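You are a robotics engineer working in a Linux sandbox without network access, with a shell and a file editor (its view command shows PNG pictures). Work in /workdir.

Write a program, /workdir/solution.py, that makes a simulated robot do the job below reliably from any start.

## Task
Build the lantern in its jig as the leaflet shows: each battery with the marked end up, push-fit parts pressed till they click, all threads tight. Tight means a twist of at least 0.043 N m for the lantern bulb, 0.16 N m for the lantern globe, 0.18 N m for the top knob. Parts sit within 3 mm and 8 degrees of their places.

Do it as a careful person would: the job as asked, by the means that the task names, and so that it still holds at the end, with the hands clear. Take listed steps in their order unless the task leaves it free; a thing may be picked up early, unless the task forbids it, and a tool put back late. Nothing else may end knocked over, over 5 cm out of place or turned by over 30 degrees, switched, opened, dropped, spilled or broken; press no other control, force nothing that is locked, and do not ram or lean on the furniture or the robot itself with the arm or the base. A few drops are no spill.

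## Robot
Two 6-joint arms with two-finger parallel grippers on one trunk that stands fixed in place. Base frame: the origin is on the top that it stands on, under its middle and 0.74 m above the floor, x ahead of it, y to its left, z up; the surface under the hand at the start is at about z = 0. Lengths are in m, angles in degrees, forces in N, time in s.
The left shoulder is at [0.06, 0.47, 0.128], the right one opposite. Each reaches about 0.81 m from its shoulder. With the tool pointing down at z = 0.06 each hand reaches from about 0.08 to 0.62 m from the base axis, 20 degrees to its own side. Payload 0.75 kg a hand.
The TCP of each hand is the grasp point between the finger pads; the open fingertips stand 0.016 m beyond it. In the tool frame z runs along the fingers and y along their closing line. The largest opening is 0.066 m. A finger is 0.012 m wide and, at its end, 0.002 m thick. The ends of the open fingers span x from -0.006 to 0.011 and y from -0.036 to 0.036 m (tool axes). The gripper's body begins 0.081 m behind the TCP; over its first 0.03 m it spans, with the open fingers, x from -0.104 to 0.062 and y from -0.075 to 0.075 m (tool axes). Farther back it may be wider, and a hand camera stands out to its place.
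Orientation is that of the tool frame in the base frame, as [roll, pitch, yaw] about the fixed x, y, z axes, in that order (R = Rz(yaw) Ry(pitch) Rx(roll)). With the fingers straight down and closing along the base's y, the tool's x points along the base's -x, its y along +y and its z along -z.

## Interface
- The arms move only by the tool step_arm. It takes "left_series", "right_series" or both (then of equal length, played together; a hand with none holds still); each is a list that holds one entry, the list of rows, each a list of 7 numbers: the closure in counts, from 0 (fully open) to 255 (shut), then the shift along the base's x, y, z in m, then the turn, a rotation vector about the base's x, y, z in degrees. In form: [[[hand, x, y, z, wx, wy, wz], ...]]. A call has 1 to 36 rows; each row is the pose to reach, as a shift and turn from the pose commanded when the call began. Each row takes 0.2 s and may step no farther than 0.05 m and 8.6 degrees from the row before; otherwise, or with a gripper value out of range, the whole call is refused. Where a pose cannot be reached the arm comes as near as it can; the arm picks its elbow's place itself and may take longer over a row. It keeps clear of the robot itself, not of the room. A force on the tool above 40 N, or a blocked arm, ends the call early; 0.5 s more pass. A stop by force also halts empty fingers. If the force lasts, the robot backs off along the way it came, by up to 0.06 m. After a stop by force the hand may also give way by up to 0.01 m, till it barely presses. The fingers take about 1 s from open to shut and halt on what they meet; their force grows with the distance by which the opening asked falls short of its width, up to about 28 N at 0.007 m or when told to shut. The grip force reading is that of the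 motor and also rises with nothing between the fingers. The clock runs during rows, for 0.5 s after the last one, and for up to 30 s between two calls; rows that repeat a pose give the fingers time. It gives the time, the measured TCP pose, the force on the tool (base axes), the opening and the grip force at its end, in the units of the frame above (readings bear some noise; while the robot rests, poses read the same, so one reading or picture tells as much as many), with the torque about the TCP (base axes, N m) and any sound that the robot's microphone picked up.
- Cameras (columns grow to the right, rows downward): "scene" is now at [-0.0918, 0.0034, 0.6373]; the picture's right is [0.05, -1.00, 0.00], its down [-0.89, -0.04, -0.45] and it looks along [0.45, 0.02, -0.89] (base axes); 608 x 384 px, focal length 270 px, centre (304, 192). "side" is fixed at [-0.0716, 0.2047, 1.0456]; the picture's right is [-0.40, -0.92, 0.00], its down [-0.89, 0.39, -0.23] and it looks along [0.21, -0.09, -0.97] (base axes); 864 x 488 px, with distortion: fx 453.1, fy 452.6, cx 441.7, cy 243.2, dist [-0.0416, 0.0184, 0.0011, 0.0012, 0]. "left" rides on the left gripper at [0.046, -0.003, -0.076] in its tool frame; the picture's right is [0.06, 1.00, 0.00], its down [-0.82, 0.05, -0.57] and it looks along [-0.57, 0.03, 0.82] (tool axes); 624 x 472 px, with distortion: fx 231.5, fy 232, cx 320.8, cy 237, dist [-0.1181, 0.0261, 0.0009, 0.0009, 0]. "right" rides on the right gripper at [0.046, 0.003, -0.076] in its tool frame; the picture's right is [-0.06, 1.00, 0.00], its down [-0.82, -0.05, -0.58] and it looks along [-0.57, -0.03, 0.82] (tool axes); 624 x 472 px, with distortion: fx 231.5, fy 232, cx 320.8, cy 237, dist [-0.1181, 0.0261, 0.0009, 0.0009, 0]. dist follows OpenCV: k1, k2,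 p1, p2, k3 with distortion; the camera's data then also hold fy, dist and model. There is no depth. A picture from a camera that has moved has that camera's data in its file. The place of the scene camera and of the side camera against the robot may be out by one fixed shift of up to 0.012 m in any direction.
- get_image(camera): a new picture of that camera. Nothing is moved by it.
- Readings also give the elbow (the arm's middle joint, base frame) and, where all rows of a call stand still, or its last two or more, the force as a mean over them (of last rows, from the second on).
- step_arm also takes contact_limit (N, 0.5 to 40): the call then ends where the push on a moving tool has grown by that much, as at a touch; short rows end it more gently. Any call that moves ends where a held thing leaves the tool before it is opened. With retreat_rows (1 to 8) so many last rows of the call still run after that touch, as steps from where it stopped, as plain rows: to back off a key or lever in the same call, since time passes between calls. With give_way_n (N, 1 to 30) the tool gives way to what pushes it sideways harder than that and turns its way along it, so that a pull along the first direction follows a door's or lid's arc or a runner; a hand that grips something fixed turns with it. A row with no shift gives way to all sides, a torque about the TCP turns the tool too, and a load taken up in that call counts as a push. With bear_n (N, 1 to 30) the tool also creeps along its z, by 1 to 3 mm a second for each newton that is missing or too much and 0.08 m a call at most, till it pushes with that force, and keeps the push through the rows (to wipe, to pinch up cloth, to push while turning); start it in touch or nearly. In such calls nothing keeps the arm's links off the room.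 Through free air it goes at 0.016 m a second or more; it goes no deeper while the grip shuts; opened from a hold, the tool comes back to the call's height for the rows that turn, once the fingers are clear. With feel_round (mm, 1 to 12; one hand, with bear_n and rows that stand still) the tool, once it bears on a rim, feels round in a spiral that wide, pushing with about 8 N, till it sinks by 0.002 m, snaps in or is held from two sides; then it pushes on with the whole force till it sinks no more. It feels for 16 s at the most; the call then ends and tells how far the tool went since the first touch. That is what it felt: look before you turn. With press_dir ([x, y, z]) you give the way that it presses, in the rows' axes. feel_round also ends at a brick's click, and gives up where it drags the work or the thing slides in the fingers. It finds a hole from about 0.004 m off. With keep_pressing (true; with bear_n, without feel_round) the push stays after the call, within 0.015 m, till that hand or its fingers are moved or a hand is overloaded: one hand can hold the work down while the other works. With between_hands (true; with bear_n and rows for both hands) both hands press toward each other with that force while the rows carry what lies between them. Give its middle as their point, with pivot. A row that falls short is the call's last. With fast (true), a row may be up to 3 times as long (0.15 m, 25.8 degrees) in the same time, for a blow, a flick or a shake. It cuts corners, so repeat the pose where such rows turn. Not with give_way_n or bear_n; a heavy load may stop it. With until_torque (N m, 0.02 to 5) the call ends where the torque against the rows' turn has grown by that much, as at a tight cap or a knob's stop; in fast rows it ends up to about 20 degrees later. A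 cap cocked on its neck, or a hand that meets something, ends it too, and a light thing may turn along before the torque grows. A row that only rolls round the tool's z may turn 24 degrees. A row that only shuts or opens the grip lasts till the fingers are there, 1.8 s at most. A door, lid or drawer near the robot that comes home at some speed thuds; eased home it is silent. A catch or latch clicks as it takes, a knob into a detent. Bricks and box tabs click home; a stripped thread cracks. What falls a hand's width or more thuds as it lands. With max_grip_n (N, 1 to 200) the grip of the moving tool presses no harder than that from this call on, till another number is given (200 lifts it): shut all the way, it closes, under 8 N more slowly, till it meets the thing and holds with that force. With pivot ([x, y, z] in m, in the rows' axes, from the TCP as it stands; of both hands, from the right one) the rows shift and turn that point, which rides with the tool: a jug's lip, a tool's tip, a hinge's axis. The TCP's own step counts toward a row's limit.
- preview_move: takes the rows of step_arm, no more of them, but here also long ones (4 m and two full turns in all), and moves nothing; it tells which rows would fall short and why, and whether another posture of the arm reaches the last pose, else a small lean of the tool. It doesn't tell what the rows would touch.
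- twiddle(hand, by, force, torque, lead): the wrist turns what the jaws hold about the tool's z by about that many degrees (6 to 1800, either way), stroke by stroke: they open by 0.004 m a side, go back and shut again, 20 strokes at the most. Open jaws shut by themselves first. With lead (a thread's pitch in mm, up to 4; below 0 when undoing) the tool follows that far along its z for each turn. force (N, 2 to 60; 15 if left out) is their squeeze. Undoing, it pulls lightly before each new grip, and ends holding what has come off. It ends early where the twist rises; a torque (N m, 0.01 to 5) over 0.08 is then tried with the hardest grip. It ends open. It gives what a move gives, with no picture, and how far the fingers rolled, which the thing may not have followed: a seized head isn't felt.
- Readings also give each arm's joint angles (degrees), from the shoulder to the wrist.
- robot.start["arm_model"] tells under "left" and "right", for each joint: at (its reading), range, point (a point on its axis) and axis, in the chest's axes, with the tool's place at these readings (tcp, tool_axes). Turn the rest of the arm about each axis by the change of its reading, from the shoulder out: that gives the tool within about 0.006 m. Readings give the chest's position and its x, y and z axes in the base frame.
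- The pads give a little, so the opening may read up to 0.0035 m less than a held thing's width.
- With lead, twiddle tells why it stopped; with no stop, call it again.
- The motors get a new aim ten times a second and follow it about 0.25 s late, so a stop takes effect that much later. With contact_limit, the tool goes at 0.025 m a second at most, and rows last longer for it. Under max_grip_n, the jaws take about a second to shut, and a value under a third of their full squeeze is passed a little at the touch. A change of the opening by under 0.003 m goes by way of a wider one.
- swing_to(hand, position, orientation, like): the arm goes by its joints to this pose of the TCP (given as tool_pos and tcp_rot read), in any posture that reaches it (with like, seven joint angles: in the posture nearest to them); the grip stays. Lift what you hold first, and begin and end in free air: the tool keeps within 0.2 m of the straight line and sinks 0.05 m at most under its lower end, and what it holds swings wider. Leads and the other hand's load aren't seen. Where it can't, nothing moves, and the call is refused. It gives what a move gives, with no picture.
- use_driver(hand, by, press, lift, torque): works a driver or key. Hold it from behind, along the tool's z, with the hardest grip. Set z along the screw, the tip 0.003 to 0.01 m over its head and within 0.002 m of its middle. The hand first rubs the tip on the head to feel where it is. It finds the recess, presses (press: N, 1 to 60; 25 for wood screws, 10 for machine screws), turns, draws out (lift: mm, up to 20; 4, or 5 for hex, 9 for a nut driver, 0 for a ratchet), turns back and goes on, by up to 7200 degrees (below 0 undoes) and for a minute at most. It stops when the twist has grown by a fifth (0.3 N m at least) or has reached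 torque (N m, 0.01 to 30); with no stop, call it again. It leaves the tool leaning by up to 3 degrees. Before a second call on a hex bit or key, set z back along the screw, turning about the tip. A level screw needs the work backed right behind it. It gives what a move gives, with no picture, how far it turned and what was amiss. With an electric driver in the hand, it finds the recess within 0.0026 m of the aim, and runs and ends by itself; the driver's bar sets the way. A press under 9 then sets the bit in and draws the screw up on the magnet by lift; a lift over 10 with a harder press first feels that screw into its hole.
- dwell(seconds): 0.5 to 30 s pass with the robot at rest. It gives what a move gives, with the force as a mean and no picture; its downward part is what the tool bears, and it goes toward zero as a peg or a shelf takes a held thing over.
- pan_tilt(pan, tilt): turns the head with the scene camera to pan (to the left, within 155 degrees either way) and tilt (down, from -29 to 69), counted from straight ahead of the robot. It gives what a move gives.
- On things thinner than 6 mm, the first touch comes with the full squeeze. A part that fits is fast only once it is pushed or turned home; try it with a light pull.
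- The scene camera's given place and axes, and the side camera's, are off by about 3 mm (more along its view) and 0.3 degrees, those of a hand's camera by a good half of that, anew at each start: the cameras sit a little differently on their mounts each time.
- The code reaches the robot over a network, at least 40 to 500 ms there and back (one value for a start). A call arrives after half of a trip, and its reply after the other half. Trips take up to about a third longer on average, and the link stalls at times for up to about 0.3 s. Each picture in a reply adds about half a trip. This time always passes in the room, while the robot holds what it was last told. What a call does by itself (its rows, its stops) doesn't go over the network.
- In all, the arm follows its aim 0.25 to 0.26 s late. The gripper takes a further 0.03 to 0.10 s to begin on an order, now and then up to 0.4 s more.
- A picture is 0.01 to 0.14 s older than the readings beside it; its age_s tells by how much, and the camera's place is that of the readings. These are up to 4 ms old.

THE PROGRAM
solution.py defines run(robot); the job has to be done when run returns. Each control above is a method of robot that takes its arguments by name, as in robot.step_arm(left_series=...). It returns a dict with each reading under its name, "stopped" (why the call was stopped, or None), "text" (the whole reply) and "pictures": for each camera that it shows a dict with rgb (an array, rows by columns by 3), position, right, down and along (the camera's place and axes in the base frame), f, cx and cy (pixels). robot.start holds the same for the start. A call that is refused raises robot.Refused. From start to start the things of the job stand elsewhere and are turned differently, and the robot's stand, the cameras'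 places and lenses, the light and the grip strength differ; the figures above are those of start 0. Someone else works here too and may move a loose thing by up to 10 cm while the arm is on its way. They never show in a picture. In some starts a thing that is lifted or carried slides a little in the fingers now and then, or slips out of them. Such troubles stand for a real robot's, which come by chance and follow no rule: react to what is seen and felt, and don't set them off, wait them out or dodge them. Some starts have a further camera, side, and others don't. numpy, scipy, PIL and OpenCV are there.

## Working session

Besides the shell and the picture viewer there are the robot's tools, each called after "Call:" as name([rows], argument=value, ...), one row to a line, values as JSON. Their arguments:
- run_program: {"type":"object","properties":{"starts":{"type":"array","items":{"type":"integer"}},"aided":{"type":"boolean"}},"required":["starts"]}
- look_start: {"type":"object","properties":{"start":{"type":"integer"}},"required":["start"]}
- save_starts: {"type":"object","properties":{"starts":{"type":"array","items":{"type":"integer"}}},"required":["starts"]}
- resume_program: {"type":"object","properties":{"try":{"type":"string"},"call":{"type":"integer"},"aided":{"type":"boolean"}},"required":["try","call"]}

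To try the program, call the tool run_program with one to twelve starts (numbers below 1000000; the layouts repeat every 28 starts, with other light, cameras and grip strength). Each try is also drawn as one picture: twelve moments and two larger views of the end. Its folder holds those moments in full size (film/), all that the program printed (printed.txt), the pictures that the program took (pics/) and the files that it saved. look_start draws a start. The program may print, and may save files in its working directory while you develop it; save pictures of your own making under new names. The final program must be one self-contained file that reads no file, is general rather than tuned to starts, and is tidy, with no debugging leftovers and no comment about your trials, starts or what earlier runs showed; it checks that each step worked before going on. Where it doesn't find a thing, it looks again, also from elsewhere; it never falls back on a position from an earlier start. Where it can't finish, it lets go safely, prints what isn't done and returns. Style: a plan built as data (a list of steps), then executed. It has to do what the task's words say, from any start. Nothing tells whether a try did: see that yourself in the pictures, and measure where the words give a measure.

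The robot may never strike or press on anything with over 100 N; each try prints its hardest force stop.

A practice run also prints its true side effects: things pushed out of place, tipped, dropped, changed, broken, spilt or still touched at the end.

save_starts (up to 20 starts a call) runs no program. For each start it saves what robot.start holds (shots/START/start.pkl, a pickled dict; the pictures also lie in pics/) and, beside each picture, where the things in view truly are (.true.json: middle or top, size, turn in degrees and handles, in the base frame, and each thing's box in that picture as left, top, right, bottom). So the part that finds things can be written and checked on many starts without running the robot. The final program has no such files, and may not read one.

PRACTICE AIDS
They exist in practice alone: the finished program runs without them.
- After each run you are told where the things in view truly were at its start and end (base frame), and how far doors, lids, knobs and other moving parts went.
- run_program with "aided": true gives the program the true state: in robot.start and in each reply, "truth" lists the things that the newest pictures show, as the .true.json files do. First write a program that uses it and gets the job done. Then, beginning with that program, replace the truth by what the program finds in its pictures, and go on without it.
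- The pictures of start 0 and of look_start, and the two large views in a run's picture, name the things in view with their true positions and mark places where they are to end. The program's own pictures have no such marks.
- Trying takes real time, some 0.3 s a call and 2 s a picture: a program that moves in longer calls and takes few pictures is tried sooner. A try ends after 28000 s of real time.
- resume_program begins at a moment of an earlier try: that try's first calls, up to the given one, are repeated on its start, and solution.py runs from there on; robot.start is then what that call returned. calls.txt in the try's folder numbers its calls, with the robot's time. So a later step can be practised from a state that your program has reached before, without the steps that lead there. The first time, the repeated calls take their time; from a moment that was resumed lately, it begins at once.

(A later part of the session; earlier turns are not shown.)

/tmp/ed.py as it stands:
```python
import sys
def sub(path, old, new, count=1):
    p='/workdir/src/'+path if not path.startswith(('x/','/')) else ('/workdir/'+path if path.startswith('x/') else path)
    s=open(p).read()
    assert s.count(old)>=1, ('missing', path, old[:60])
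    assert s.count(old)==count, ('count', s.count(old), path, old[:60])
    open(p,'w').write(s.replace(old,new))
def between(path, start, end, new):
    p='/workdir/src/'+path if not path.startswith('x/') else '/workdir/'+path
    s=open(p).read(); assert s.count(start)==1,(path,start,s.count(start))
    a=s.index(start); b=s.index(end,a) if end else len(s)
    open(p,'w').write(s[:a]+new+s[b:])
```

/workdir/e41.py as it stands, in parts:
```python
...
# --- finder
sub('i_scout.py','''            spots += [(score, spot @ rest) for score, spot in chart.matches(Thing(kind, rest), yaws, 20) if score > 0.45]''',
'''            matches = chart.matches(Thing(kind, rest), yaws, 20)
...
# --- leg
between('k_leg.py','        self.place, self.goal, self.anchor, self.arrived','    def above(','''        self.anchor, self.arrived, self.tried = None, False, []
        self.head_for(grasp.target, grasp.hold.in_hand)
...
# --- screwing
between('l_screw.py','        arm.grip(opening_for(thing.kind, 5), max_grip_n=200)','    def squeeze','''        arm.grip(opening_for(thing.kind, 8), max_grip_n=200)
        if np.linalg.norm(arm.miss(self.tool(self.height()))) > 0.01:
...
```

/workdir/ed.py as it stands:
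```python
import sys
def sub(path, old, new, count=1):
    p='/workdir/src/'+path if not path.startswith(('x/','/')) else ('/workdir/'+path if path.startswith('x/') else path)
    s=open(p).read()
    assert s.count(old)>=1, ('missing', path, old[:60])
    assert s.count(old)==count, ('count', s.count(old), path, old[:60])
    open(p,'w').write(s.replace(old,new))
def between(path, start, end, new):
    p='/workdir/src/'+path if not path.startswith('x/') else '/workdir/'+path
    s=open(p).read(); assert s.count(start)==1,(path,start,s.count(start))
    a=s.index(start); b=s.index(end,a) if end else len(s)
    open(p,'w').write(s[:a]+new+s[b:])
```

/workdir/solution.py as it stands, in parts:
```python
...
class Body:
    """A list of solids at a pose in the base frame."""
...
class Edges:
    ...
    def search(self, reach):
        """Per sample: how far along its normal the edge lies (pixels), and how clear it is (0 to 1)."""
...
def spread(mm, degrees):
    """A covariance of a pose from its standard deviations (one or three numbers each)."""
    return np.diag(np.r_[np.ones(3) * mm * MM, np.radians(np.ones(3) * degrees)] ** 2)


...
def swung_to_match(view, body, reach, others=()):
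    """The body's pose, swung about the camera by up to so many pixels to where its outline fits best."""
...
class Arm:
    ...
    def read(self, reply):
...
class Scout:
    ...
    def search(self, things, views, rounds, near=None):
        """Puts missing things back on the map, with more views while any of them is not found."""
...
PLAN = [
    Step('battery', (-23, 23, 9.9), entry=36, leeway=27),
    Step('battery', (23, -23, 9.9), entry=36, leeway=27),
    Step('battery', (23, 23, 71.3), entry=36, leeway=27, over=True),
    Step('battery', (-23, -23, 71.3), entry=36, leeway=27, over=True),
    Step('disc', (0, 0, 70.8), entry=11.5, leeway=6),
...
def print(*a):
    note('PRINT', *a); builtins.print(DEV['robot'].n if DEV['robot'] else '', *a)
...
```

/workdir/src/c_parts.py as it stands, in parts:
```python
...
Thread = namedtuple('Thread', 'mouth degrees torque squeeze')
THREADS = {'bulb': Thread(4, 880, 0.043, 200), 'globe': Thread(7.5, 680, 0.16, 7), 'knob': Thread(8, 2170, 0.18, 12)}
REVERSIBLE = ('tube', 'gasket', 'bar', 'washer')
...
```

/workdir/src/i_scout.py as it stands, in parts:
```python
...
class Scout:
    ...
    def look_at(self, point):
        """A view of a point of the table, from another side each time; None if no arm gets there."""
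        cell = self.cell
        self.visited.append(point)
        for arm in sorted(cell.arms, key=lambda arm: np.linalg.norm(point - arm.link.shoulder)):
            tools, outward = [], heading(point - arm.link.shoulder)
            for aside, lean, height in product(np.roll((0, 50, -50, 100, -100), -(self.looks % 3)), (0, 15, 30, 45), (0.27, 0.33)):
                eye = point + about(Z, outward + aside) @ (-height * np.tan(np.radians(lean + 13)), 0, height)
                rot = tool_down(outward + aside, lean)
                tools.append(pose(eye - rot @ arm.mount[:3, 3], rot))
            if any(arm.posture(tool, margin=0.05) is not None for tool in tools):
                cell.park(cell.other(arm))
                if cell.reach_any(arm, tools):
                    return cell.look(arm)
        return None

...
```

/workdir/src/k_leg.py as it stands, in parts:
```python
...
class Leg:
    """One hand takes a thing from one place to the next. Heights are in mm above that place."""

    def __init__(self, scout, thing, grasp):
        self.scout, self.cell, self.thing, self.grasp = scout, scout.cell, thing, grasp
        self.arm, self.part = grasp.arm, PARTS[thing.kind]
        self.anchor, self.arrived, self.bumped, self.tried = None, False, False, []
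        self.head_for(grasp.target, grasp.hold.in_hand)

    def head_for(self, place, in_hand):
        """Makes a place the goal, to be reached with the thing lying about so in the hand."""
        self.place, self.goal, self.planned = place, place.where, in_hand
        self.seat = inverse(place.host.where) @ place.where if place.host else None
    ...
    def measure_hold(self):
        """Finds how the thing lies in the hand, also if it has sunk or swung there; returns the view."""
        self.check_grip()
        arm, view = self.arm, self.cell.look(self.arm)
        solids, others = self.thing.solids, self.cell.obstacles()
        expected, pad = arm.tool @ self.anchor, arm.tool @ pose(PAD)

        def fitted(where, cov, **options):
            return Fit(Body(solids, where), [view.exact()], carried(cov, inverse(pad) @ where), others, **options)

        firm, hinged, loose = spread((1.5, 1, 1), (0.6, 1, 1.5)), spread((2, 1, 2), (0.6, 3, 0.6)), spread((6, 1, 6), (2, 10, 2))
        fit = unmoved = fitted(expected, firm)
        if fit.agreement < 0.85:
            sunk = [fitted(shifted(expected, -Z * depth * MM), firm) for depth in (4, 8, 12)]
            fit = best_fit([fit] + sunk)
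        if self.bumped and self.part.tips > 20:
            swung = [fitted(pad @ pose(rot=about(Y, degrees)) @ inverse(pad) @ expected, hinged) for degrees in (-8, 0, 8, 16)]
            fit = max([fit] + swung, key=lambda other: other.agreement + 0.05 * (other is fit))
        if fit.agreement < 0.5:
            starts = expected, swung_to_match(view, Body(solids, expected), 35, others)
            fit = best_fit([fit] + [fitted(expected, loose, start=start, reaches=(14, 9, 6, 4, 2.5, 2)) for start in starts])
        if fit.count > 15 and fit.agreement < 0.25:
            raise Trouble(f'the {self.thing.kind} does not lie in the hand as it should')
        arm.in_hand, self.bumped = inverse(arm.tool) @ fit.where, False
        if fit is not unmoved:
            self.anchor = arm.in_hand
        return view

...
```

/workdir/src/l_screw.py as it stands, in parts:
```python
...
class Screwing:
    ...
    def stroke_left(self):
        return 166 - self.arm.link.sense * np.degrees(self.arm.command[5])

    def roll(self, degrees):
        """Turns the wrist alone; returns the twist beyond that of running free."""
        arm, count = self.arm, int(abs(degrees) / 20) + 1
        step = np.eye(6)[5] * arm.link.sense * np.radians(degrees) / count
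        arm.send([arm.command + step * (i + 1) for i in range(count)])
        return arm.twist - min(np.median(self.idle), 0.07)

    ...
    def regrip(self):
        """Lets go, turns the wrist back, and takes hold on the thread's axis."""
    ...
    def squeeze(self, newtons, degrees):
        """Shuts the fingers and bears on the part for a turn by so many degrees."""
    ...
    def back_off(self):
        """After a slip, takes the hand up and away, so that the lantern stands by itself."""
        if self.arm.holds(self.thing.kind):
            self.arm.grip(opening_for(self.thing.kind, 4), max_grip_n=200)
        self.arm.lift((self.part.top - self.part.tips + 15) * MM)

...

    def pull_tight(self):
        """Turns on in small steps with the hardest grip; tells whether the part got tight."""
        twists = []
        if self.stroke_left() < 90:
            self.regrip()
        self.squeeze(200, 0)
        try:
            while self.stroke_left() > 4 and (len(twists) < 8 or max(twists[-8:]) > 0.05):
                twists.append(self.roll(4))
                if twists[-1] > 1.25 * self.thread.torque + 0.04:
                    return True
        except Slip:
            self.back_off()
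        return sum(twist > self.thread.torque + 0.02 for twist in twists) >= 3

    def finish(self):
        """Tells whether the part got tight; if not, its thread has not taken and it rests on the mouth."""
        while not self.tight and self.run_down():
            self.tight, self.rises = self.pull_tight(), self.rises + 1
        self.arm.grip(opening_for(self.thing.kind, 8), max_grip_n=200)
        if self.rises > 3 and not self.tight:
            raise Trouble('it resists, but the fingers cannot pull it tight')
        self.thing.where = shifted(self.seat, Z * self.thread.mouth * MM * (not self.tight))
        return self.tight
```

```bash
cd /workdir; python3 - <<'E'
from ed import *
between('l_screw.py','    def pull_tight(self):','    def finish(self):','''    def pull_tight(self):
        """Turns on in small steps with the hardest grip; tells whether the part got tight.

        Short of the thread's full length, a twist has to be higher to count, since it may be mere rubbing.
        """
        twists, margin = [], 0.04 if self.turned > self.thread.degrees - 40 else 0.12
        if self.stroke_left() < 90:
            self.regrip()
        self.squeeze(200, 0)
        try:
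            while self.stroke_left() > 4 and (len(twists) < 8 or max(twists[-8:]) > 0.05):
                self.turned += 4
                twists.append(self.roll(4))
                if twists[-1] > 1.25 * self.thread.torque + margin:
                    return True
        except Slip:
            self.back_off()
        return sum(twist > self.thread.torque + margin / 2 for twist in twists) >= 3

''')
sub('c_parts.py',"Thread(4, 880, 0.043, 200), 'globe': Thread(7.5, 680, 0.16, 7), 'knob': Thread(8, 2170, 0.18, 12)","Thread(4, 890, 0.043, 200), 'globe': Thread(7.5, 700, 0.16, 7), 'knob': Thread(8, 2150, 0.18, 12)")
E
python3 build.py; python3 -m pyflakes solution.py 2>&1 | head; python3 - <<'E'
import ast,re,collections
s=open('/workdir/solution.py').read(); t=ast.parse(s)
names=collections.Counter(re.findall(r'[A-Za-z_][A-Za-z_0-9]*',s))
defs=[n.name for n in ast.walk(t) if isinstance(n,(ast.FunctionDef,ast.ClassDef))]
defs+=[x.id for n in t.body if isinstance(n,ast.Assign) for tg in n.targets for x in ast.walk(tg) if isinstance(x,ast.Name)]
defs+=[a.asname or a.name for n in t.body if isinstance(n,(ast.Import,ast.ImportFrom)) for a in n.names]
defs+=[n.attr for n in ast.walk(t) if isinstance(n,ast.Attribute) and isinstance(n.ctx,ast.Store)]
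print('unused',{d for d in defs if names[d]<2 and not d.startswith('__')})
print('long',[(i+1,len(l)) for i,l in enumerate(s.split('\n')) if len(l)>128])
print([l for l in s.split('\n') if re.search(r'open\(|truth|pickle|TODO|debug|trial|start \d|run \d',l)])
E
sed -n 1,30p solution.py; grep -n "^ *#" solution.py | cut -c1-170
```

```text
built 2428 lines
python3.13: No module named pyflakes
unused set()
long [(1475, 131), (1919, 129)]
[]
import re
from collections import Counter, namedtuple
from contextlib import suppress
from copy import copy
from functools import cached_property
from itertools import product

import cv2
import numpy as np
from numpy.linalg import inv as inverse
from scipy.sparse.csgraph import shortest_path
from scipy.spatial import ConvexHull
from scipy.spatial.distance import cdist
from scipy.spatial.transform import Rotation

MM = 0.001
X, Y, Z = np.eye(3)


# ---------------------------------------------------------------- poses

def unit(v):
    return v / np.maximum(np.linalg.norm(v, axis=-1, keepdims=True), 1e-12)


def turn(rotvec):
    return cv2.Rodrigues(np.asarray(rotvec, float))[0]


def turn_of(rot):
20:# ---------------------------------------------------------------- poses
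87:# ---------------------------------------------------------------- shapes
89:# The last three stand for polished metal, which may show any colour.
321:# ---------------------------------------------------------------- the parts (mm, standing on z = 0)
399:# width: between the fingers; tips, under: how near the fingertips come to the foot, or from below to the top;
400:# period: of its symmetry about z (0: round); yaws: directions to hold it from; lying: height of its axis if it lies.
417:# mouth: how far above its seat the thread takes (mm); degrees: from there till tight; squeeze: to run it down with.
445:# ---------------------------------------------------------------- pictures
587:# ---------------------------------------------------------------- fitting shapes to pictures
688:# ---------------------------------------------------------------- the arms
938:# ---------------------------------------------------------------- keeping clear
946:# The robot's own guard keeps the fingers this much farther from the arm's foot than the rest of the hand.
1014:# ---------------------------------------------------------------- the robot at its table
1240:# ---------------------------------------------------------------- finding things on the table
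1247:# A colour, how far its tint and its brightness may stray, and its traits: dark, pale, yellow, red, blue, green.
1379:# Things are sought in rounds, so that those already found cannot pass for others.
1383:# Tool poses to calibrate in: the place from the base's foot; yaw from the arm's heading, lean and roll.
1680:# ---------------------------------------------------------------- choosing hands, holds and stops
1846:# ---------------------------------------------------------------- carrying a part
1848:# Where to try a seat, one after the other: along the fingers' closing line and across it (mm).
2054:# ---------------------------------------------------------------- threads
2170:# ---------------------------------------------------------------- carrying out the steps
2172:# seat: the part's place from the base's foot (mm); over: whether it goes in upside down;
2173:# entry, clear: see Place; drop: how far it falls in by itself; snaps: whether it clicks home;
2174:# bulky: whether the lantern grows so much by it that parts behind it have to be moved out first;
2175:# leeway: how far above its seat it may be let go if it sticks on the way.
2392:# ---------------------------------------------------------------- the job
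```

```bash
cd /workdir; sed -n '1475p;1919p' solution.py; python3 - <<'E'
from ed import *
s=open('/workdir/src/a_geom.py').read()
open('/workdir/src/a_geom.py','w').write('''"""Builds the lantern in its jig.

The hands' cameras calibrate both arms on the lantern's base and find the parts by their shapes.
The steps of PLAN are then carried out in order; each is checked by a look, a click or the twist that it takes.
"""
'''+s)
sub('k_leg.py',"        firm, hinged, loose = spread((1.5, 1, 1), (0.6, 1, 1.5)), spread((2, 1, 2), (0.6, 3, 0.6)), spread((6, 1, 6), (2, 10, 2))\n","        firm, hinged = spread((1.5, 1, 1), (0.6, 1, 1.5)), spread((2, 1, 2), (0.6, 3, 0.6))\n")
sub('k_leg.py',"            starts = expected, swung_to_match(view, Body(solids, expected), 35, others)\n","            loose = spread((6, 1, 6), (2, 10, 2))\n            starts = expected, swung_to_match(view, Body(solids, expected), 35, others)\n")
sub('i_scout.py',"""            for aside, lean, height in product(np.roll((0, 50, -50, 100, -100), -(self.looks % 3)), (0, 15, 30, 45), (0.27, 0.33)):
""","""            sides = np.roll((0, 50, -50, 100, -100), -(self.looks % 3))
            for aside, lean, height in product(sides, (0, 15, 30, 45), (0.27, 0.33)):
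""")
sub('k_leg.py','''    """One hand takes a thing from one place to the next. Heights are in mm above that place."""''','''    """One hand takes a thing from one place to the next. Heights are in mm above that place.

    anchor: how the thing is taken to lie in the hand; bumped: whether it has since been pushed against something.
    """''')
E
timeout 300 python3 mock2.py 041_start22 8 9 1 2>&1 | tail -3 | cut -c1-200; python3 build.py; cp solution.py final_v1.py
```

```text
            for aside, lean, height in product(np.roll((0, 50, -50, 100, -100), -(self.looks % 3)), (0, 15, 30, 45), (0.27, 0.33)):
        firm, hinged, loose = spread((1.5, 1, 1), (0.6, 1, 1.5)), spread((2, 1, 2), (0.6, 3, 0.6)), spread((6, 1, 6), (2, 10, 2))
  33  lower True [0. 0. 1.] lags 0.0:0N 0.0:0N 0.0:0N 0.0:0N {'snap'}
  63  screw 901.0567126673938 True idle 0.040 165:-0.00 112:-0.00 112:-0.00 106:0.00 112:0.00 112:0.00 19:0.00 19:0.00 19:0.00 19:0.00 19:0.00 11:0.00 19:0.00 19:0.00 19:0.00 19:0.50
  65  screw 905.0567126673938 True idle 0.040 4:0.50
built 2438 lines
```

Call:
run_program(starts=[1121,1124,1125,1132,1134,1135,1140,1142,1143,1145])

```text
start 1121: the program ran to its end; ended at 1442 s after 928 calls; force stops 0; side effects: none; picture: runs/048_start1121/film.png
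truly, at the start (base frame, m): large battery middle [0.159, 0.267, 0.031], turned -146.0 degrees; large battery middle [-0.013, 0.291, 0.031], turned 32.0 degrees; large battery middle [0.253, 0.245, 0.031], turned -98.0 degrees; large battery middle [0.221, 0.328, 0.031], turned 99.0 degrees; contact disc middle [0.35, 0.455, 0.008], turned 10.0 degrees; reflector cone middle [0.156, -0.162, 0.014], turned -8.0 degrees; diffuser tube middle [0.261, -0.243, 0.024], turned 19.0 degrees; globe gasket middle [0.429, 0.123, 0.004], turned 95.0 degrees; lantern hood middle [0.486, 0.415, 0.009], turned -173.0 degrees; sealing washer middle [0.142, -0.036, 0.004], turned 17.0 degrees; battery cover middle [0.362, 0.269, 0.045], turned 77.0 degrees; switch button middle [0.45, -0.252, 0.008], turned 126.0 degrees; lantern bulb middle [0.198, -0.002, 0.019], turned 124.0 degrees; lantern globe middle [0.136, 0.161, 0.062], turned 61.0 degrees; guard bar middle [0.356, -0.045, 0.058], turned -84.0 degrees; guard bar middle [0.36, -0.09, 0.058], turned -84.0 degrees
truly, at the end (base frame, m): large battery middle [0.272, 0.091, 0.041], turned 31.0 degrees; large battery middle [0.318, 0.137, 0.041], turned -110.0 degrees; large battery middle [0.318, 0.091, 0.041], turned -137.0 degrees; large battery middle [0.273, 0.137, 0.041], turned 83.0 degrees; contact disc middle [0.295, 0.115, 0.079], turned -89.0 degrees; reflector cone middle [0.295, 0.114, 0.107], turned 97.0 degrees; diffuser tube middle [0.296, 0.115, 0.144], turned 25.0 degrees; globe gasket middle [0.295, 0.115, 0.097], turned -144.0 degrees; lantern hood middle [0.296, 0.115, 0.198], turned 90.0 degrees; sealing washer middle [0.296, 0.116, 0.211], turned 44.0 degrees; battery cover middle [0.295, 0.115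, 0.084], turned -90.0 degrees; switch button middle [0.252, 0.115, 0.101], turned -110.0 degrees; lantern bulb middle [0.295, 0.115, 0.135], turned -47.0 degrees; lantern globe middle [0.295, 0.115, 0.163], turned 90.0 degrees; guard bar middle [0.253, 0.072, 0.145], turned -90.0 degrees; guard bar middle [0.252, 0.158, 0.145], turned -73.0 degrees
battery: the battery is no longer between the fingers
battery: the left hand lost its hold
The lantern is built.

start 1124: the program ran to its end; ended at 1329 s after 968 calls; force stops 0; side effects: none; picture: runs/048_start1124/film.png
truly, at the start (base frame, m): large battery middle [0.195, 0.134, 0.031], turned -16.0 degrees; large battery middle [0.192, 0.229, 0.031], turned -29.0 degrees; large battery middle [0.323, 0.245, 0.031], turned -49.0 degrees; large battery middle [0.201, 0.302, 0.031], turned -66.0 degrees; contact disc middle [0.257, 0.452, 0.008], turned 26.0 degrees; reflector cone middle [0.49, 0.096, 0.014], turned 44.0 degrees; diffuser tube middle [0.43, -0.271, 0.024], turned 99.0 degrees; globe gasket middle [0.151, -0.031, 0.004], turned 143.0 degrees; lantern hood middle [0.432, 0.408, 0.009], turned 175.0 degrees; sealing washer middle [0.155, -0.153, 0.004], turned 136.0 degrees; battery cover middle [0.425, 0.261, 0.045], turned -88.0 degrees; switch button middle [0.58, -0.214, 0.008], turned 71.0 degrees; lantern bulb middle [0.234, -0.085, 0.009], turned 100.0 degrees; lantern globe middle [0.336, -0.073, 0.062], turned 54.0 degrees; guard bar middle [0.423, -0.065, 0.058], turned -89.0 degrees; guard bar middle [0.424, -0.11, 0.058], turned -89.0 degrees
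truly, at the end (base frame, m): large battery middle [0.369, 0.138, 0.041], turned 6.0 degrees; large battery middle [0.323, 0.092, 0.041], turned 141.0 degrees; large battery middle [0.322, 0.138, 0.041], turned -57.0 degrees; large battery middle [0.369, 0.092, 0.041], turned -60.0 degrees; contact disc middle [0.345, 0.115, 0.079], turned -82.0 degrees; reflector cone middle [0.345, 0.115, 0.107], turned 62.0 degrees; diffuser tube middle [0.345, 0.116, 0.144], turned 179.0 degrees; globe gasket middle [0.345, 0.115, 0.097], turned 170.0 degrees; lantern hood middle [0.346, 0.115, 0.198], turned 90.0 degrees; sealing washer middle [0.346, 0.115, 0.211], turned 172.0 degrees; battery cover middle [0.345, 0.115, 0.084], turned -90.0 degrees; switch button middle [0.302, 0.115, 0.101], turned -173.0 degrees; lantern bulb middle [0.345, 0.115, 0.135], turned -86.0 degrees; lantern globe middle [0.345, 0.115, 0.163], turned 115.0 degrees; guard bar middle [0.303, 0.072, 0.145], turned -90.0 degrees; guard bar middle [0.302, 0.158, 0.145], turned -78.0 degrees
battery: the battery is no longer between the fingers
battery: the left hand lost its hold
The lantern is built.

start 1125: the program ran to its end; ended at 1207 s after 794 calls; force stops 0; side effects: none; picture: runs/048_start1125/film.png
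truly, at the start (base frame, m): large battery middle [0.272, -0.149, 0.031], turned -27.0 degrees; large battery middle [0.194, 0.393, 0.031], turned -11.0 degrees; large battery middle [0.308, 0.255, 0.031], turned -65.0 degrees; large battery middle [0.322, 0.338, 0.031], turned 118.0 degrees; contact disc middle [0.081, 0.116, 0.008], turned 111.0 degrees; reflector cone middle [0.196, 0.059, 0.014], turned 77.0 degrees; diffuser tube middle [0.173, -0.117, 0.024], turned -132.0 degrees; globe gasket middle [0.138, -0.23, 0.004], turned 0.0 degrees; lantern hood middle [0.44, 0.442, 0.009], turned -54.0 degrees; sealing washer middle [0.136, 0.021, 0.004], turned 162.0 degrees; battery cover middle [0.432, 0.283, 0.045], turned -88.0 degrees; switch button middle [0.243, 0.269, 0.008], turned 124.0 degrees; lantern bulb middle [0.53, -0.2, 0.019], turned 95.0 degrees; lantern globe middle [0.288, -0.037, 0.062], turned -55.0 degrees; guard bar middle [0.413, -0.041, 0.058], turned -90.0 degrees; guard bar middle [0.413, -0.086, 0.058], turned -90.0 degrees
truly, at the end (base frame, m): large battery middle [0.322, 0.092, 0.041], turned 23.0 degrees; large battery middle [0.367, 0.138, 0.041], turned -117.0 degrees; large battery middle [0.322, 0.138, 0.041], turned -69.0 degrees; large battery middle [0.368, 0.092, 0.041], turned 98.0 degrees; contact disc middle [0.345, 0.115, 0.079], turned 53.0 degrees; reflector cone middle [0.344, 0.116, 0.107], turned 90.0 degrees; diffuser tube middle [0.345, 0.115, 0.144], turned -98.0 degrees; globe gasket middle [0.344, 0.116, 0.097], turned 63.0 degrees; lantern hood middle [0.344, 0.115, 0.198], turned -90.0 degrees; sealing washer middle [0.345, 0.115, 0.211], turned -169.0 degrees; battery cover middle [0.345,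 0.115, 0.084], turned -90.0 degrees; switch button middle [0.302, 0.115, 0.101], turned 132.0 degrees; lantern globe middle [0.345, 0.116, 0.163], turned -16.0 degrees; guard bar middle [0.302, 0.072, 0.145], turned -90.0 degrees; guard bar middle [0.301, 0.158, 0.145], turned -75.0 degrees; guard bar middle [0.388, 0.073, 0.145], turned 0.0 degrees
The lantern is built.

start 1132: the program ran to its end; ended at 1306 s after 887 calls; force stops 0; side effects: none; picture: runs/048_start1132/film.png
truly, at the start (base frame, m): large battery middle [0.199, 0.031, 0.031], turned -9.0 degrees; large battery middle [0.334, 0.373, 0.031], turned 64.0 degrees; large battery middle [0.28, 0.284, 0.031], turned -64.0 degrees; large battery middle [0.396, 0.455, 0.031], turned -78.0 degrees; contact disc middle [0.035, 0.203, 0.008], turned -87.0 degrees; reflector cone middle [0.136, 0.164, 0.014], turned 126.0 degrees; diffuser tube middle [0.48, -0.178, 0.024], turned 108.0 degrees; globe gasket middle [0.124, -0.031, 0.004], turned -3.0 degrees; lantern hood middle [0.553, 0.419, 0.009], turned -77.0 degrees; sealing washer middle [0.24, 0.219, 0.004], turned 160.0 degrees; battery cover middle [0.4, 0.278, 0.045], turned -180.0 degrees; switch button middle [0.156, 0.087, 0.008], turned 108.0 degrees; lantern bulb middle [0.203, 0.076, 0.019], turned -74.0 degrees; lantern globe middle [0.277, -0.149, 0.062], turned -105.0 degrees; guard bar middle [0.416, -0.038, 0.058], turned -96.0 degrees; guard bar middle [0.411, -0.082, 0.058], turned -96.0 degrees
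truly, at the end (base frame, m): large battery middle [0.367, 0.093, 0.041], turned 1.0 degrees; large battery middle [0.323, 0.139, 0.041], turned 29.0 degrees; large battery middle [0.368, 0.138, 0.041], turned -48.0 degrees; large battery middle [0.322, 0.093, 0.041], turned 11.0 degrees; contact disc middle [0.345, 0.115, 0.079], turned -87.0 degrees; reflector cone middle [0.345, 0.116, 0.107], turned 149.0 degrees; diffuser tube middle [0.345, 0.115, 0.144], turned 34.0 degrees; globe gasket middle [0.345, 0.116, 0.097], turned -18.0 degrees; lantern hood middle [0.345, 0.115, 0.198], turned 90.0 degrees; sealing washer middle [0.345, 0.115, 0.211], turned 136.0 degrees; battery cover middle [0.345, 0.115, 0.084], turned -90.0 degrees; switch button middle [0.302, 0.115, 0.101], turned -171.0 degrees; lantern bulb middle [0.345, 0.115, 0.135], turned 122.0 degrees; lantern globe middle [0.345, 0.115, 0.163], turned -93.0 degrees; guard bar middle [0.302, 0.158, 0.145], turned -90.0 degrees; guard bar middle [0.388, 0.073, 0.145], turned -137.0 degrees
The lantern is built.

start 1134: the program ran to its end; ended at 1265 s after 901 calls; force stops 0; side effects: none; picture: runs/048_start1134/film.png
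truly, at the start (base frame, m): large battery middle [0.208, 0.127, 0.031], turned -67.0 degrees; large battery middle [0.267, 0.232, 0.031], turned 176.0 degrees; large battery middle [0.452, 0.171, 0.031], turned -150.0 degrees; large battery middle [0.253, 0.332, 0.031], turned 141.0 degrees; contact disc middle [0.271, 0.427, 0.008], turned 152.0 degrees; reflector cone middle [0.087, -0.041, 0.014], turned -75.0 degrees; diffuser tube middle [0.217, -0.042, 0.024], turned -12.0 degrees; globe gasket middle [0.309, -0.093, 0.004], turned -53.0 degrees; lantern hood middle [0.496, 0.434, 0.009], turned -113.0 degrees; sealing washer middle [0.108, 0.059, 0.004], turned 166.0 degrees; battery cover middle [0.402, 0.274, 0.045], turned -84.0 degrees; switch button middle [0.228, 0.177, 0.008], turned -18.0 degrees; lantern bulb middle [0.305, -0.223, 0.019], turned 108.0 degrees; lantern globe middle [0.245, -0.192, 0.062], turned -87.0 degrees; guard bar middle [0.402, -0.093, 0.058], turned -85.0 degrees; guard bar middle [0.406, -0.138, 0.058], turned -85.0 degrees
truly, at the end (base frame, m): large battery middle [0.321, 0.139, 0.041], turned -61.0 degrees; large battery middle [0.367, 0.092, 0.041], turned -179.0 degrees; large battery middle [0.321, 0.093, 0.041], turned -102.0 degrees; large battery middle [0.368, 0.139, 0.041], turned -94.0 degrees; contact disc middle [0.344, 0.116, 0.079], turned 60.0 degrees; reflector cone middle [0.344, 0.115, 0.107], turned -89.0 degrees; diffuser tube middle [0.344, 0.116, 0.144], turned 19.0 degrees; globe gasket middle [0.344, 0.116, 0.097], turned -10.0 degrees; lantern hood middle [0.344, 0.116, 0.198], turned 90.0 degrees; sealing washer middle [0.344, 0.116, 0.211], turned 101.0 degrees; battery cover middle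 [0.344, 0.116, 0.084], turned -90.0 degrees; switch button middle [0.301, 0.115, 0.101], turned 17.0 degrees; lantern bulb middle [0.344, 0.116, 0.135], turned -60.0 degrees; lantern globe middle [0.344, 0.116, 0.163], turned -42.0 degrees; guard bar middle [0.302, 0.072, 0.145], turned -93.0 degrees; guard bar middle [0.301, 0.158, 0.145], turned -89.0 degrees
The lantern is built.

start 1135: the program ran to its end; ended at 1541 s after 966 calls; force stops 0; side effects: none; picture: runs/048_start1135/film.png
truly, at the start (base frame, m): large battery middle [0.334, 0.264, 0.031], turned 106.0 degrees; large battery middle [0.176, 0.334, 0.031], turned -134.0 degrees; large battery middle [0.489, 0.127, 0.031], turned 21.0 degrees; large battery middle [0.269, 0.336, 0.031], turned -172.0 degrees; contact disc middle [0.208, 0.205, 0.008], turned 73.0 degrees; reflector cone middle [0.176, 0.005, 0.014], turned -51.0 degrees; diffuser tube middle [0.219, 0.115, 0.024], turned -102.0 degrees; globe gasket middle [0.555, -0.211, 0.004], turned -152.0 degrees; lantern hood middle [0.467, 0.444, 0.009], turned 18.0 degrees; sealing washer middle [0.302, -0.273, 0.004], turned 50.0 degrees; battery cover middle [0.448, 0.286, 0.045], turned -79.0 degrees; switch button middle [0.35, 0.009, 0.008], turned -54.0 degrees; lantern bulb middle [0.145, -0.195, 0.019], turned -47.0 degrees; lantern globe middle [0.221, -0.101, 0.062], turned -49.0 degrees; guard bar middle [0.41, -0.07, 0.058], turned -85.0 degrees; guard bar middle [0.414, -0.115, 0.058], turned -85.0 degrees
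truly, at the end (base frame, m): large battery middle [0.368, 0.092, 0.041], turned 97.0 degrees; large battery middle [0.321, 0.138, 0.041], turned -144.0 degrees; large battery middle [0.321, 0.093, 0.041], turned -38.0 degrees; large battery middle [0.368, 0.138, 0.041], turned 70.0 degrees; contact disc middle [0.345, 0.115, 0.079], turned 28.0 degrees; reflector cone middle [0.344, 0.115, 0.107], turned 15.0 degrees; diffuser tube middle [0.345, 0.115, 0.144], turned -84.0 degrees; globe gasket middle [0.344, 0.116, 0.097], turned -45.0 degrees; lantern hood middle [0.345, 0.115, 0.198], turned -91.0 degrees; sealing washer middle [0.345, 0.115, 0.211], turned 179.0 degrees; battery cover middle [0.345, 0.115, 0.084], turned -90.0 degrees; switch button middle [0.302, 0.115, 0.101], turned -96.0 degrees; lantern bulb middle [0.345, 0.115, 0.135], turned 159.0 degrees; lantern globe middle [0.345, 0.115, 0.163], turned -3.0 degrees; guard bar middle [0.302, 0.158, 0.145], turned -76.0 degrees; guard bar middle [0.388, 0.072, 0.145], turned -1.0 degrees
The lantern is built.

start 1140: the program ran to its end; ended at 1139 s after 842 calls; force stops 0; side effects: none; picture: runs/048_start1140/film.png
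truly, at the start (base frame, m): large battery middle [0.169, 0.214, 0.031], turned 138.0 degrees; large battery middle [0.147, 0.321, 0.031], turned 89.0 degrees; large battery middle [0.263, 0.221, 0.031], turned -13.0 degrees; large battery middle [0.294, 0.351, 0.031], turned -71.0 degrees; contact disc middle [0.198, 0.417, 0.008], turned -175.0 degrees; reflector cone middle [0.103, -0.068, 0.014], turned 150.0 degrees; diffuser tube middle [0.285, -0.151, 0.024], turned 78.0 degrees; globe gasket middle [0.409, 0.139, 0.004], turned 62.0 degrees; lantern hood middle [0.395, 0.425, 0.009], turned -90.0 degrees; sealing washer middle [0.09, -0.183, 0.004], turned 160.0 degrees; battery cover middle [0.403, 0.293, 0.045], turned -90.0 degrees; switch button middle [0.432, -0.004, 0.008], turned 43.0 degrees; lantern bulb middle [0.262, -0.01, 0.019], turned -32.0 degrees; lantern globe middle [0.327, -0.263, 0.062], turned 77.0 degrees; guard bar middle [0.359, -0.056, 0.058], turned -96.0 degrees; guard bar middle [0.354, -0.101, 0.058], turned -96.0 degrees
truly, at the end (base frame, m): large battery middle [0.318, 0.139, 0.041], turned 124.0 degrees; large battery middle [0.272, 0.139, 0.041], turned 108.0 degrees; large battery middle [0.318, 0.092, 0.041], turned -22.0 degrees; large battery middle [0.272, 0.093, 0.041], turned 168.0 degrees; contact disc middle [0.295, 0.116, 0.079], turned 93.0 degrees; reflector cone middle [0.295, 0.116, 0.107], turned 145.0 degrees; diffuser tube middle [0.295, 0.115, 0.144], turned 77.0 degrees; globe gasket middle [0.295, 0.116, 0.097], turned -175.0 degrees; lantern hood middle [0.295, 0.115, 0.198], turned -90.0 degrees; sealing washer middle [0.295, 0.115, 0.211], turned -160.0 degrees; battery cover middle [0.295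, 0.115, 0.084], turned -90.0 degrees; switch button middle [0.252, 0.115, 0.101], turned 125.0 degrees; lantern bulb middle [0.295, 0.115, 0.135], turned -167.0 degrees; lantern globe middle [0.295, 0.116, 0.163], turned 160.0 degrees; guard bar middle [0.252, 0.072, 0.145], turned -90.0 degrees; guard bar middle [0.252, 0.158, 0.145], turned -91.0 degrees
The lantern is built.

start 1142: the program ran to its end; ended at 1601 s after 925 calls; force stops 0; side effects: none; picture: runs/048_start1142/film.png
truly, at the start (base frame, m): large battery middle [0.241, 0.127, 0.031], turned 172.0 degrees; large battery middle [0.199, 0.531, 0.031], turned 68.0 degrees; large battery middle [0.273, 0.442, 0.031], turned -64.0 degrees; large battery middle [0.346, 0.465, 0.031], turned -83.0 degrees; contact disc middle [0.061, 0.328, 0.008], turned 8.0 degrees; reflector cone middle [0.169, 0.149, 0.014], turned -80.0 degrees; diffuser tube middle [0.48, 0.233, 0.024], turned 152.0 degrees; globe gasket middle [0.225, 0.276, 0.004], turned 78.0 degrees; lantern hood middle [0.443, 0.521, 0.009], turned -95.0 degrees; sealing washer middle [0.12, -0.02, 0.004], turned -162.0 degrees; battery cover middle [0.397, 0.362, 0.045], turned -88.0 degrees; switch button middle [0.243, -0.003, 0.008], turned 65.0 degrees; lantern bulb middle [0.474, 0.182, 0.019], turned 15.0 degrees; lantern globe middle [0.592, -0.065, 0.062], turned 39.0 degrees; guard bar middle [0.398, 0.035, 0.058], turned -103.0 degrees; guard bar middle [0.388, -0.009, 0.058], turned -103.0 degrees
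truly, at the end (base frame, m): large battery middle [0.367, 0.191, 0.041], turned -172.0 degrees; large battery middle [0.322, 0.192, 0.041], turned 132.0 degrees; large battery middle [0.323, 0.238, 0.041], turned -102.0 degrees; large battery middle [0.369, 0.237, 0.041], turned 176.0 degrees; contact disc middle [0.345, 0.215, 0.079], turned -5.0 degrees; reflector cone middle [0.345, 0.215, 0.107], turned -45.0 degrees; diffuser tube middle [0.346, 0.215, 0.144], turned 180.0 degrees; globe gasket middle [0.345, 0.215, 0.097], turned 32.0 degrees; lantern hood middle [0.346, 0.215, 0.198], turned 90.0 degrees; sealing washer middle [0.345, 0.215, 0.211], turned -176.0 degrees; battery cover middle [0.345, 0.215, 0.084], turned -90.0 degrees; switch button middle [0.302, 0.215, 0.101], turned 138.0 degrees; lantern bulb middle [0.345, 0.215, 0.135], turned -137.0 degrees; lantern globe middle [0.345, 0.215, 0.163], turned 127.0 degrees; guard bar middle [0.302, 0.172, 0.145], turned -165.0 degrees; guard bar middle [0.302, 0.258, 0.145], turned -90.0 degrees
battery: the battery is no longer between the fingers
battery: the left hand lost its hold
cover: the left hand lost its hold
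The lantern is built.

start 1143: the program ran to its end; ended at 1510 s after 973 calls; force stops 0; side effects: none; picture: runs/048_start1143/film.png
truly, at the start (base frame, m): large battery middle [0.241, 0.3, 0.031], turned 67.0 degrees; large battery middle [0.094, 0.303, 0.031], turned -20.0 degrees; large battery middle [0.313, 0.267, 0.031], turned 143.0 degrees; large battery middle [0.379, 0.36, 0.031], turned 38.0 degrees; contact disc middle [0.205, 0.388, 0.008], turned 14.0 degrees; reflector cone middle [0.446, -0.265, 0.014], turned 24.0 degrees; diffuser tube middle [0.234, 0.052, 0.024], turned -38.0 degrees; globe gasket middle [0.218, -0.209, 0.004], turned 115.0 degrees; lantern hood middle [0.543, 0.432, 0.009], turned 133.0 degrees; sealing washer middle [0.509, -0.136, 0.004], turned -152.0 degrees; battery cover middle [0.437, 0.255, 0.045], turned -7.0 degrees; switch button middle [0.386, -0.272, 0.008], turned -29.0 degrees; lantern bulb middle [0.582, -0.171, 0.019], turned 139.0 degrees; lantern globe middle [0.103, 0.06, 0.062], turned -125.0 degrees; guard bar middle [0.389, -0.05, 0.058], turned -118.0 degrees; guard bar middle [0.368, -0.089, 0.058], turned -118.0 degrees
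truly, at the end (base frame, m): large battery middle [0.322, 0.092, 0.041], turned 53.0 degrees; large battery middle [0.367, 0.138, 0.041], turned -65.0 degrees; large battery middle [0.368, 0.093, 0.041], turned 120.0 degrees; large battery middle [0.321, 0.138, 0.041], turned 12.0 degrees; contact disc middle [0.344, 0.116, 0.079], turned -63.0 degrees; reflector cone middle [0.344, 0.115, 0.107], turned 87.0 degrees; diffuser tube middle [0.344, 0.115, 0.144], turned -34.0 degrees; globe gasket middle [0.345, 0.116, 0.097], turned 160.0 degrees; lantern hood middle [0.344, 0.116, 0.198], turned -90.0 degrees; sealing washer middle [0.345, 0.116, 0.211], turned 165.0 degrees; battery cover middle [0.345, 0.115, 0.084], turned -90.0 degrees; switch button middle [0.302, 0.115, 0.102], turned 148.0 degrees; lantern bulb middle [0.345, 0.115, 0.135], turned 70.0 degrees; lantern globe middle [0.345, 0.115, 0.163], turned 176.0 degrees; guard bar middle [0.388, 0.073, 0.145], turned 150.0 degrees; guard bar middle [0.301, 0.158, 0.145], turned -120.0 degrees
washer: the washer meets something on its way down
The lantern is built.

start 1145: the program ran to its end; ended at 1338 s after 916 calls; force stops 0; side effects: none; picture: runs/048_start1145/film.png
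truly, at the start (base frame, m): large battery middle [0.185, 0.105, 0.031], turned -83.0 degrees; large battery middle [0.181, 0.345, 0.031], turned -31.0 degrees; large battery middle [0.224, 0.204, 0.031], turned 20.0 degrees; large battery middle [0.551, 0.469, 0.031], turned 119.0 degrees; contact disc middle [0.281, 0.392, 0.008], turned -97.0 degrees; reflector cone middle [0.102, 0.116, 0.014], turned -124.0 degrees; diffuser tube middle [0.423, -0.221, 0.024], turned 16.0 degrees; globe gasket middle [0.227, -0.19, 0.004], turned -130.0 degrees; lantern hood middle [0.407, 0.506, 0.009], turned -173.0 degrees; sealing washer middle [0.334, -0.15, 0.004], turned 168.0 degrees; battery cover middle [0.431, 0.338, 0.045], turned -79.0 degrees; switch button middle [0.493, 0.18, 0.008], turned -18.0 degrees; lantern bulb middle [0.224, -0.103, 0.019], turned 92.0 degrees; lantern globe middle [0.276, -0.005, 0.062], turned 126.0 degrees; guard bar middle [0.415, -0.01, 0.058], turned -90.0 degrees; guard bar middle [0.415, -0.055, 0.058], turned -90.0 degrees
truly, at the end (base frame, m): large battery middle [0.322, 0.187, 0.041], turned -57.0 degrees; large battery middle [0.322, 0.142, 0.041], turned 154.0 degrees; large battery middle [0.368, 0.141, 0.041], turned 25.0 degrees; large battery middle [0.369, 0.187, 0.041], turned -31.0 degrees; contact disc middle [0.345, 0.165, 0.079], turned -72.0 degrees; reflector cone middle [0.345, 0.165, 0.107], turned -94.0 degrees; diffuser tube middle [0.344, 0.165, 0.144], turned 120.0 degrees; globe gasket middle [0.345, 0.165, 0.097], turned -101.0 degrees; lantern hood middle [0.345, 0.165, 0.198], turned 89.0 degrees; sealing washer middle [0.345, 0.165, 0.211], turned 179.0 degrees; battery cover middle [0.345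, 0.165, 0.084], turned -91.0 degrees; switch button middle [0.302, 0.166, 0.101], turned 65.0 degrees; lantern bulb middle [0.345, 0.165, 0.135], turned -119.0 degrees; lantern globe middle [0.345, 0.165, 0.163], turned 143.0 degrees; guard bar middle [0.301, 0.123, 0.145], turned -105.0 degrees; guard bar middle [0.302, 0.209, 0.145], turned -76.0 degrees
gasket: the fingers closed to 0 mm on the gasket
hood: the hood is no longer between the fingers
hood: the left hand lost its hold
The lantern is built.
```

```bash
cd /workdir && cmp solution.py final_v1.py && echo same && ls runs | tail -15 && ls runs/048_start1125 runs/048_start1125/film && ls runs/048_start1125/pics | wc -l && ls runs/048_start1125/pics | head -100 | tr '\n' ' '
```

```text
same
047_start46
047_start47
047_start49
047_start59
047_start69
048_start1121
048_start1124
048_start1125
048_start1132
048_start1134
048_start1135
048_start1140
048_start1142
048_start1143
048_start1145
runs/048_start1125:
calls.txt
film
film.png
pics
printed.txt
solution.py

runs/048_start1125/film:
00_0s.png
01_35s.png
02_63s.png
03_113s.png
04_200s.png
05_286s.png
06_394s.png
07_495s.png
08_677s.png
09_935s.png
10_1038s.png
11_1207s.png
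248
000_left.json 000_left.png 000_right.json 000_right.png 000_scene.json 000_scene.png 000_side.json 000_side.png 001_scene.json 001_scene.png 005_left.json 005_left.png 007_left.json 007_left.png 010_left.json 010_left.png 013_left.json 013_left.png 016_left.json 016_left.png 018_left.json 018_left.png 021_left.json 021_left.png 023_left.json 023_left.png 027_right.json 027_right.png 030_right.json 030_right.png 033_right.json 033_right.png 035_right.json 035_right.png 038_right.json 038_right.png 040_right.json 040_right.png 043_right.json 043_right.png 045_right.json 045_right.png 048_right.json 048_right.png 050_right.json 050_right.png 054_left.json 054_left.png 057_left.json 057_left.png 059_left.json 059_left.png 063_right.json 063_right.png 065_right.json 065_right.png 069_left.json 069_left.png 073_right.json 073_right.png 077_left.json 077_left.png 079_left.json 079_left.png 082_left.json 082_left.png 089_left.json 089_left.png 093_left.json 093_left.png 104_left.json 104_left.png 106_left.json 106_left.png 114_left.json 114_left.png 119_left.json 119_left.png 128_left.json 128_left.png 131_left.json 131_left.png 134_left.json 134_left.png 136_left.json 136_left.png 139_left.json 139_left.png 145_left.json 145_left.png 148_left.json 148_left.png 162_left.json 162_left.png 165_left.json 165_left.png 167_left.json 167_left.png 180_left.json 180_left.png 
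```

```bash
cd /workdir && cat runs/048_start1125/printed.txt | head -80
```

```text
The lantern is built.
```

```bash
cd /workdir && ls runs/048_start1125/pics | grep png | tr '\n' ' '; echo; python3 -c "
from PIL import Image
import glob
for f in sorted(glob.glob('runs/048_start1125/film/*'))[-2:]+['runs/048_start1125/film.png']:
    print(f, Image.open(f).size)
"
```

```text
000_left.png 000_right.png 000_scene.png 000_side.png 001_scene.png 005_left.png 007_left.png 010_left.png 013_left.png 016_left.png 018_left.png 021_left.png 023_left.png 027_right.png 030_right.png 033_right.png 035_right.png 038_right.png 040_right.png 043_right.png 045_right.png 048_right.png 050_right.png 054_left.png 057_left.png 059_left.png 063_right.png 065_right.png 069_left.png 073_right.png 077_left.png 079_left.png 082_left.png 089_left.png 093_left.png 104_left.png 106_left.png 114_left.png 119_left.png 128_left.png 131_left.png 134_left.png 136_left.png 139_left.png 145_left.png 148_left.png 162_left.png 165_left.png 167_left.png 180_left.png 182_left.png 193_left.png 195_left.png 206_left.png 210_left.png 224_left.png 226_left.png 235_left.png 238_left.png 247_left.png 250_left.png 259_left.png 261_left.png 265_left.png 275_left.png 282_left.png 286_left.png 297_left.png 299_left.png 307_left.png 311_left.png 322_left.png 325_right.png 335_right.png 337_right.png 344_right.png 347_left.png 356_left.png 360_left.png 414_left.png 423_left.png 425_left.png 429_left.png 440_left.png 442_left.png 452_left.png 454_left.png 460_left.png 474_left.png 476_left.png 487_left.png 489_left.png 494_left.png 548_left.png 557_left.png 562_left.png 573_left.png 580_left.png 585_left.png 594_left.png 605_left.png 613_left.png 622_left.png 633_left.png 638_left.png 648_left.png 656_left.png 661_left.png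 670_left.png 672_left.png 682_left.png 686_left.png 696_left.png 700_right.png 708_right.png 710_right.png 717_right.png 720_left.png 727_left.png 731_left.png 822_right.png 828_right.png 830_right.png 835_right.png 
runs/048_start1125/film/10_1038s.png (640, 400)
runs/048_start1125/film/11_1207s.png (640, 400)
runs/048_start1125/film.png (1280, 1000)
```

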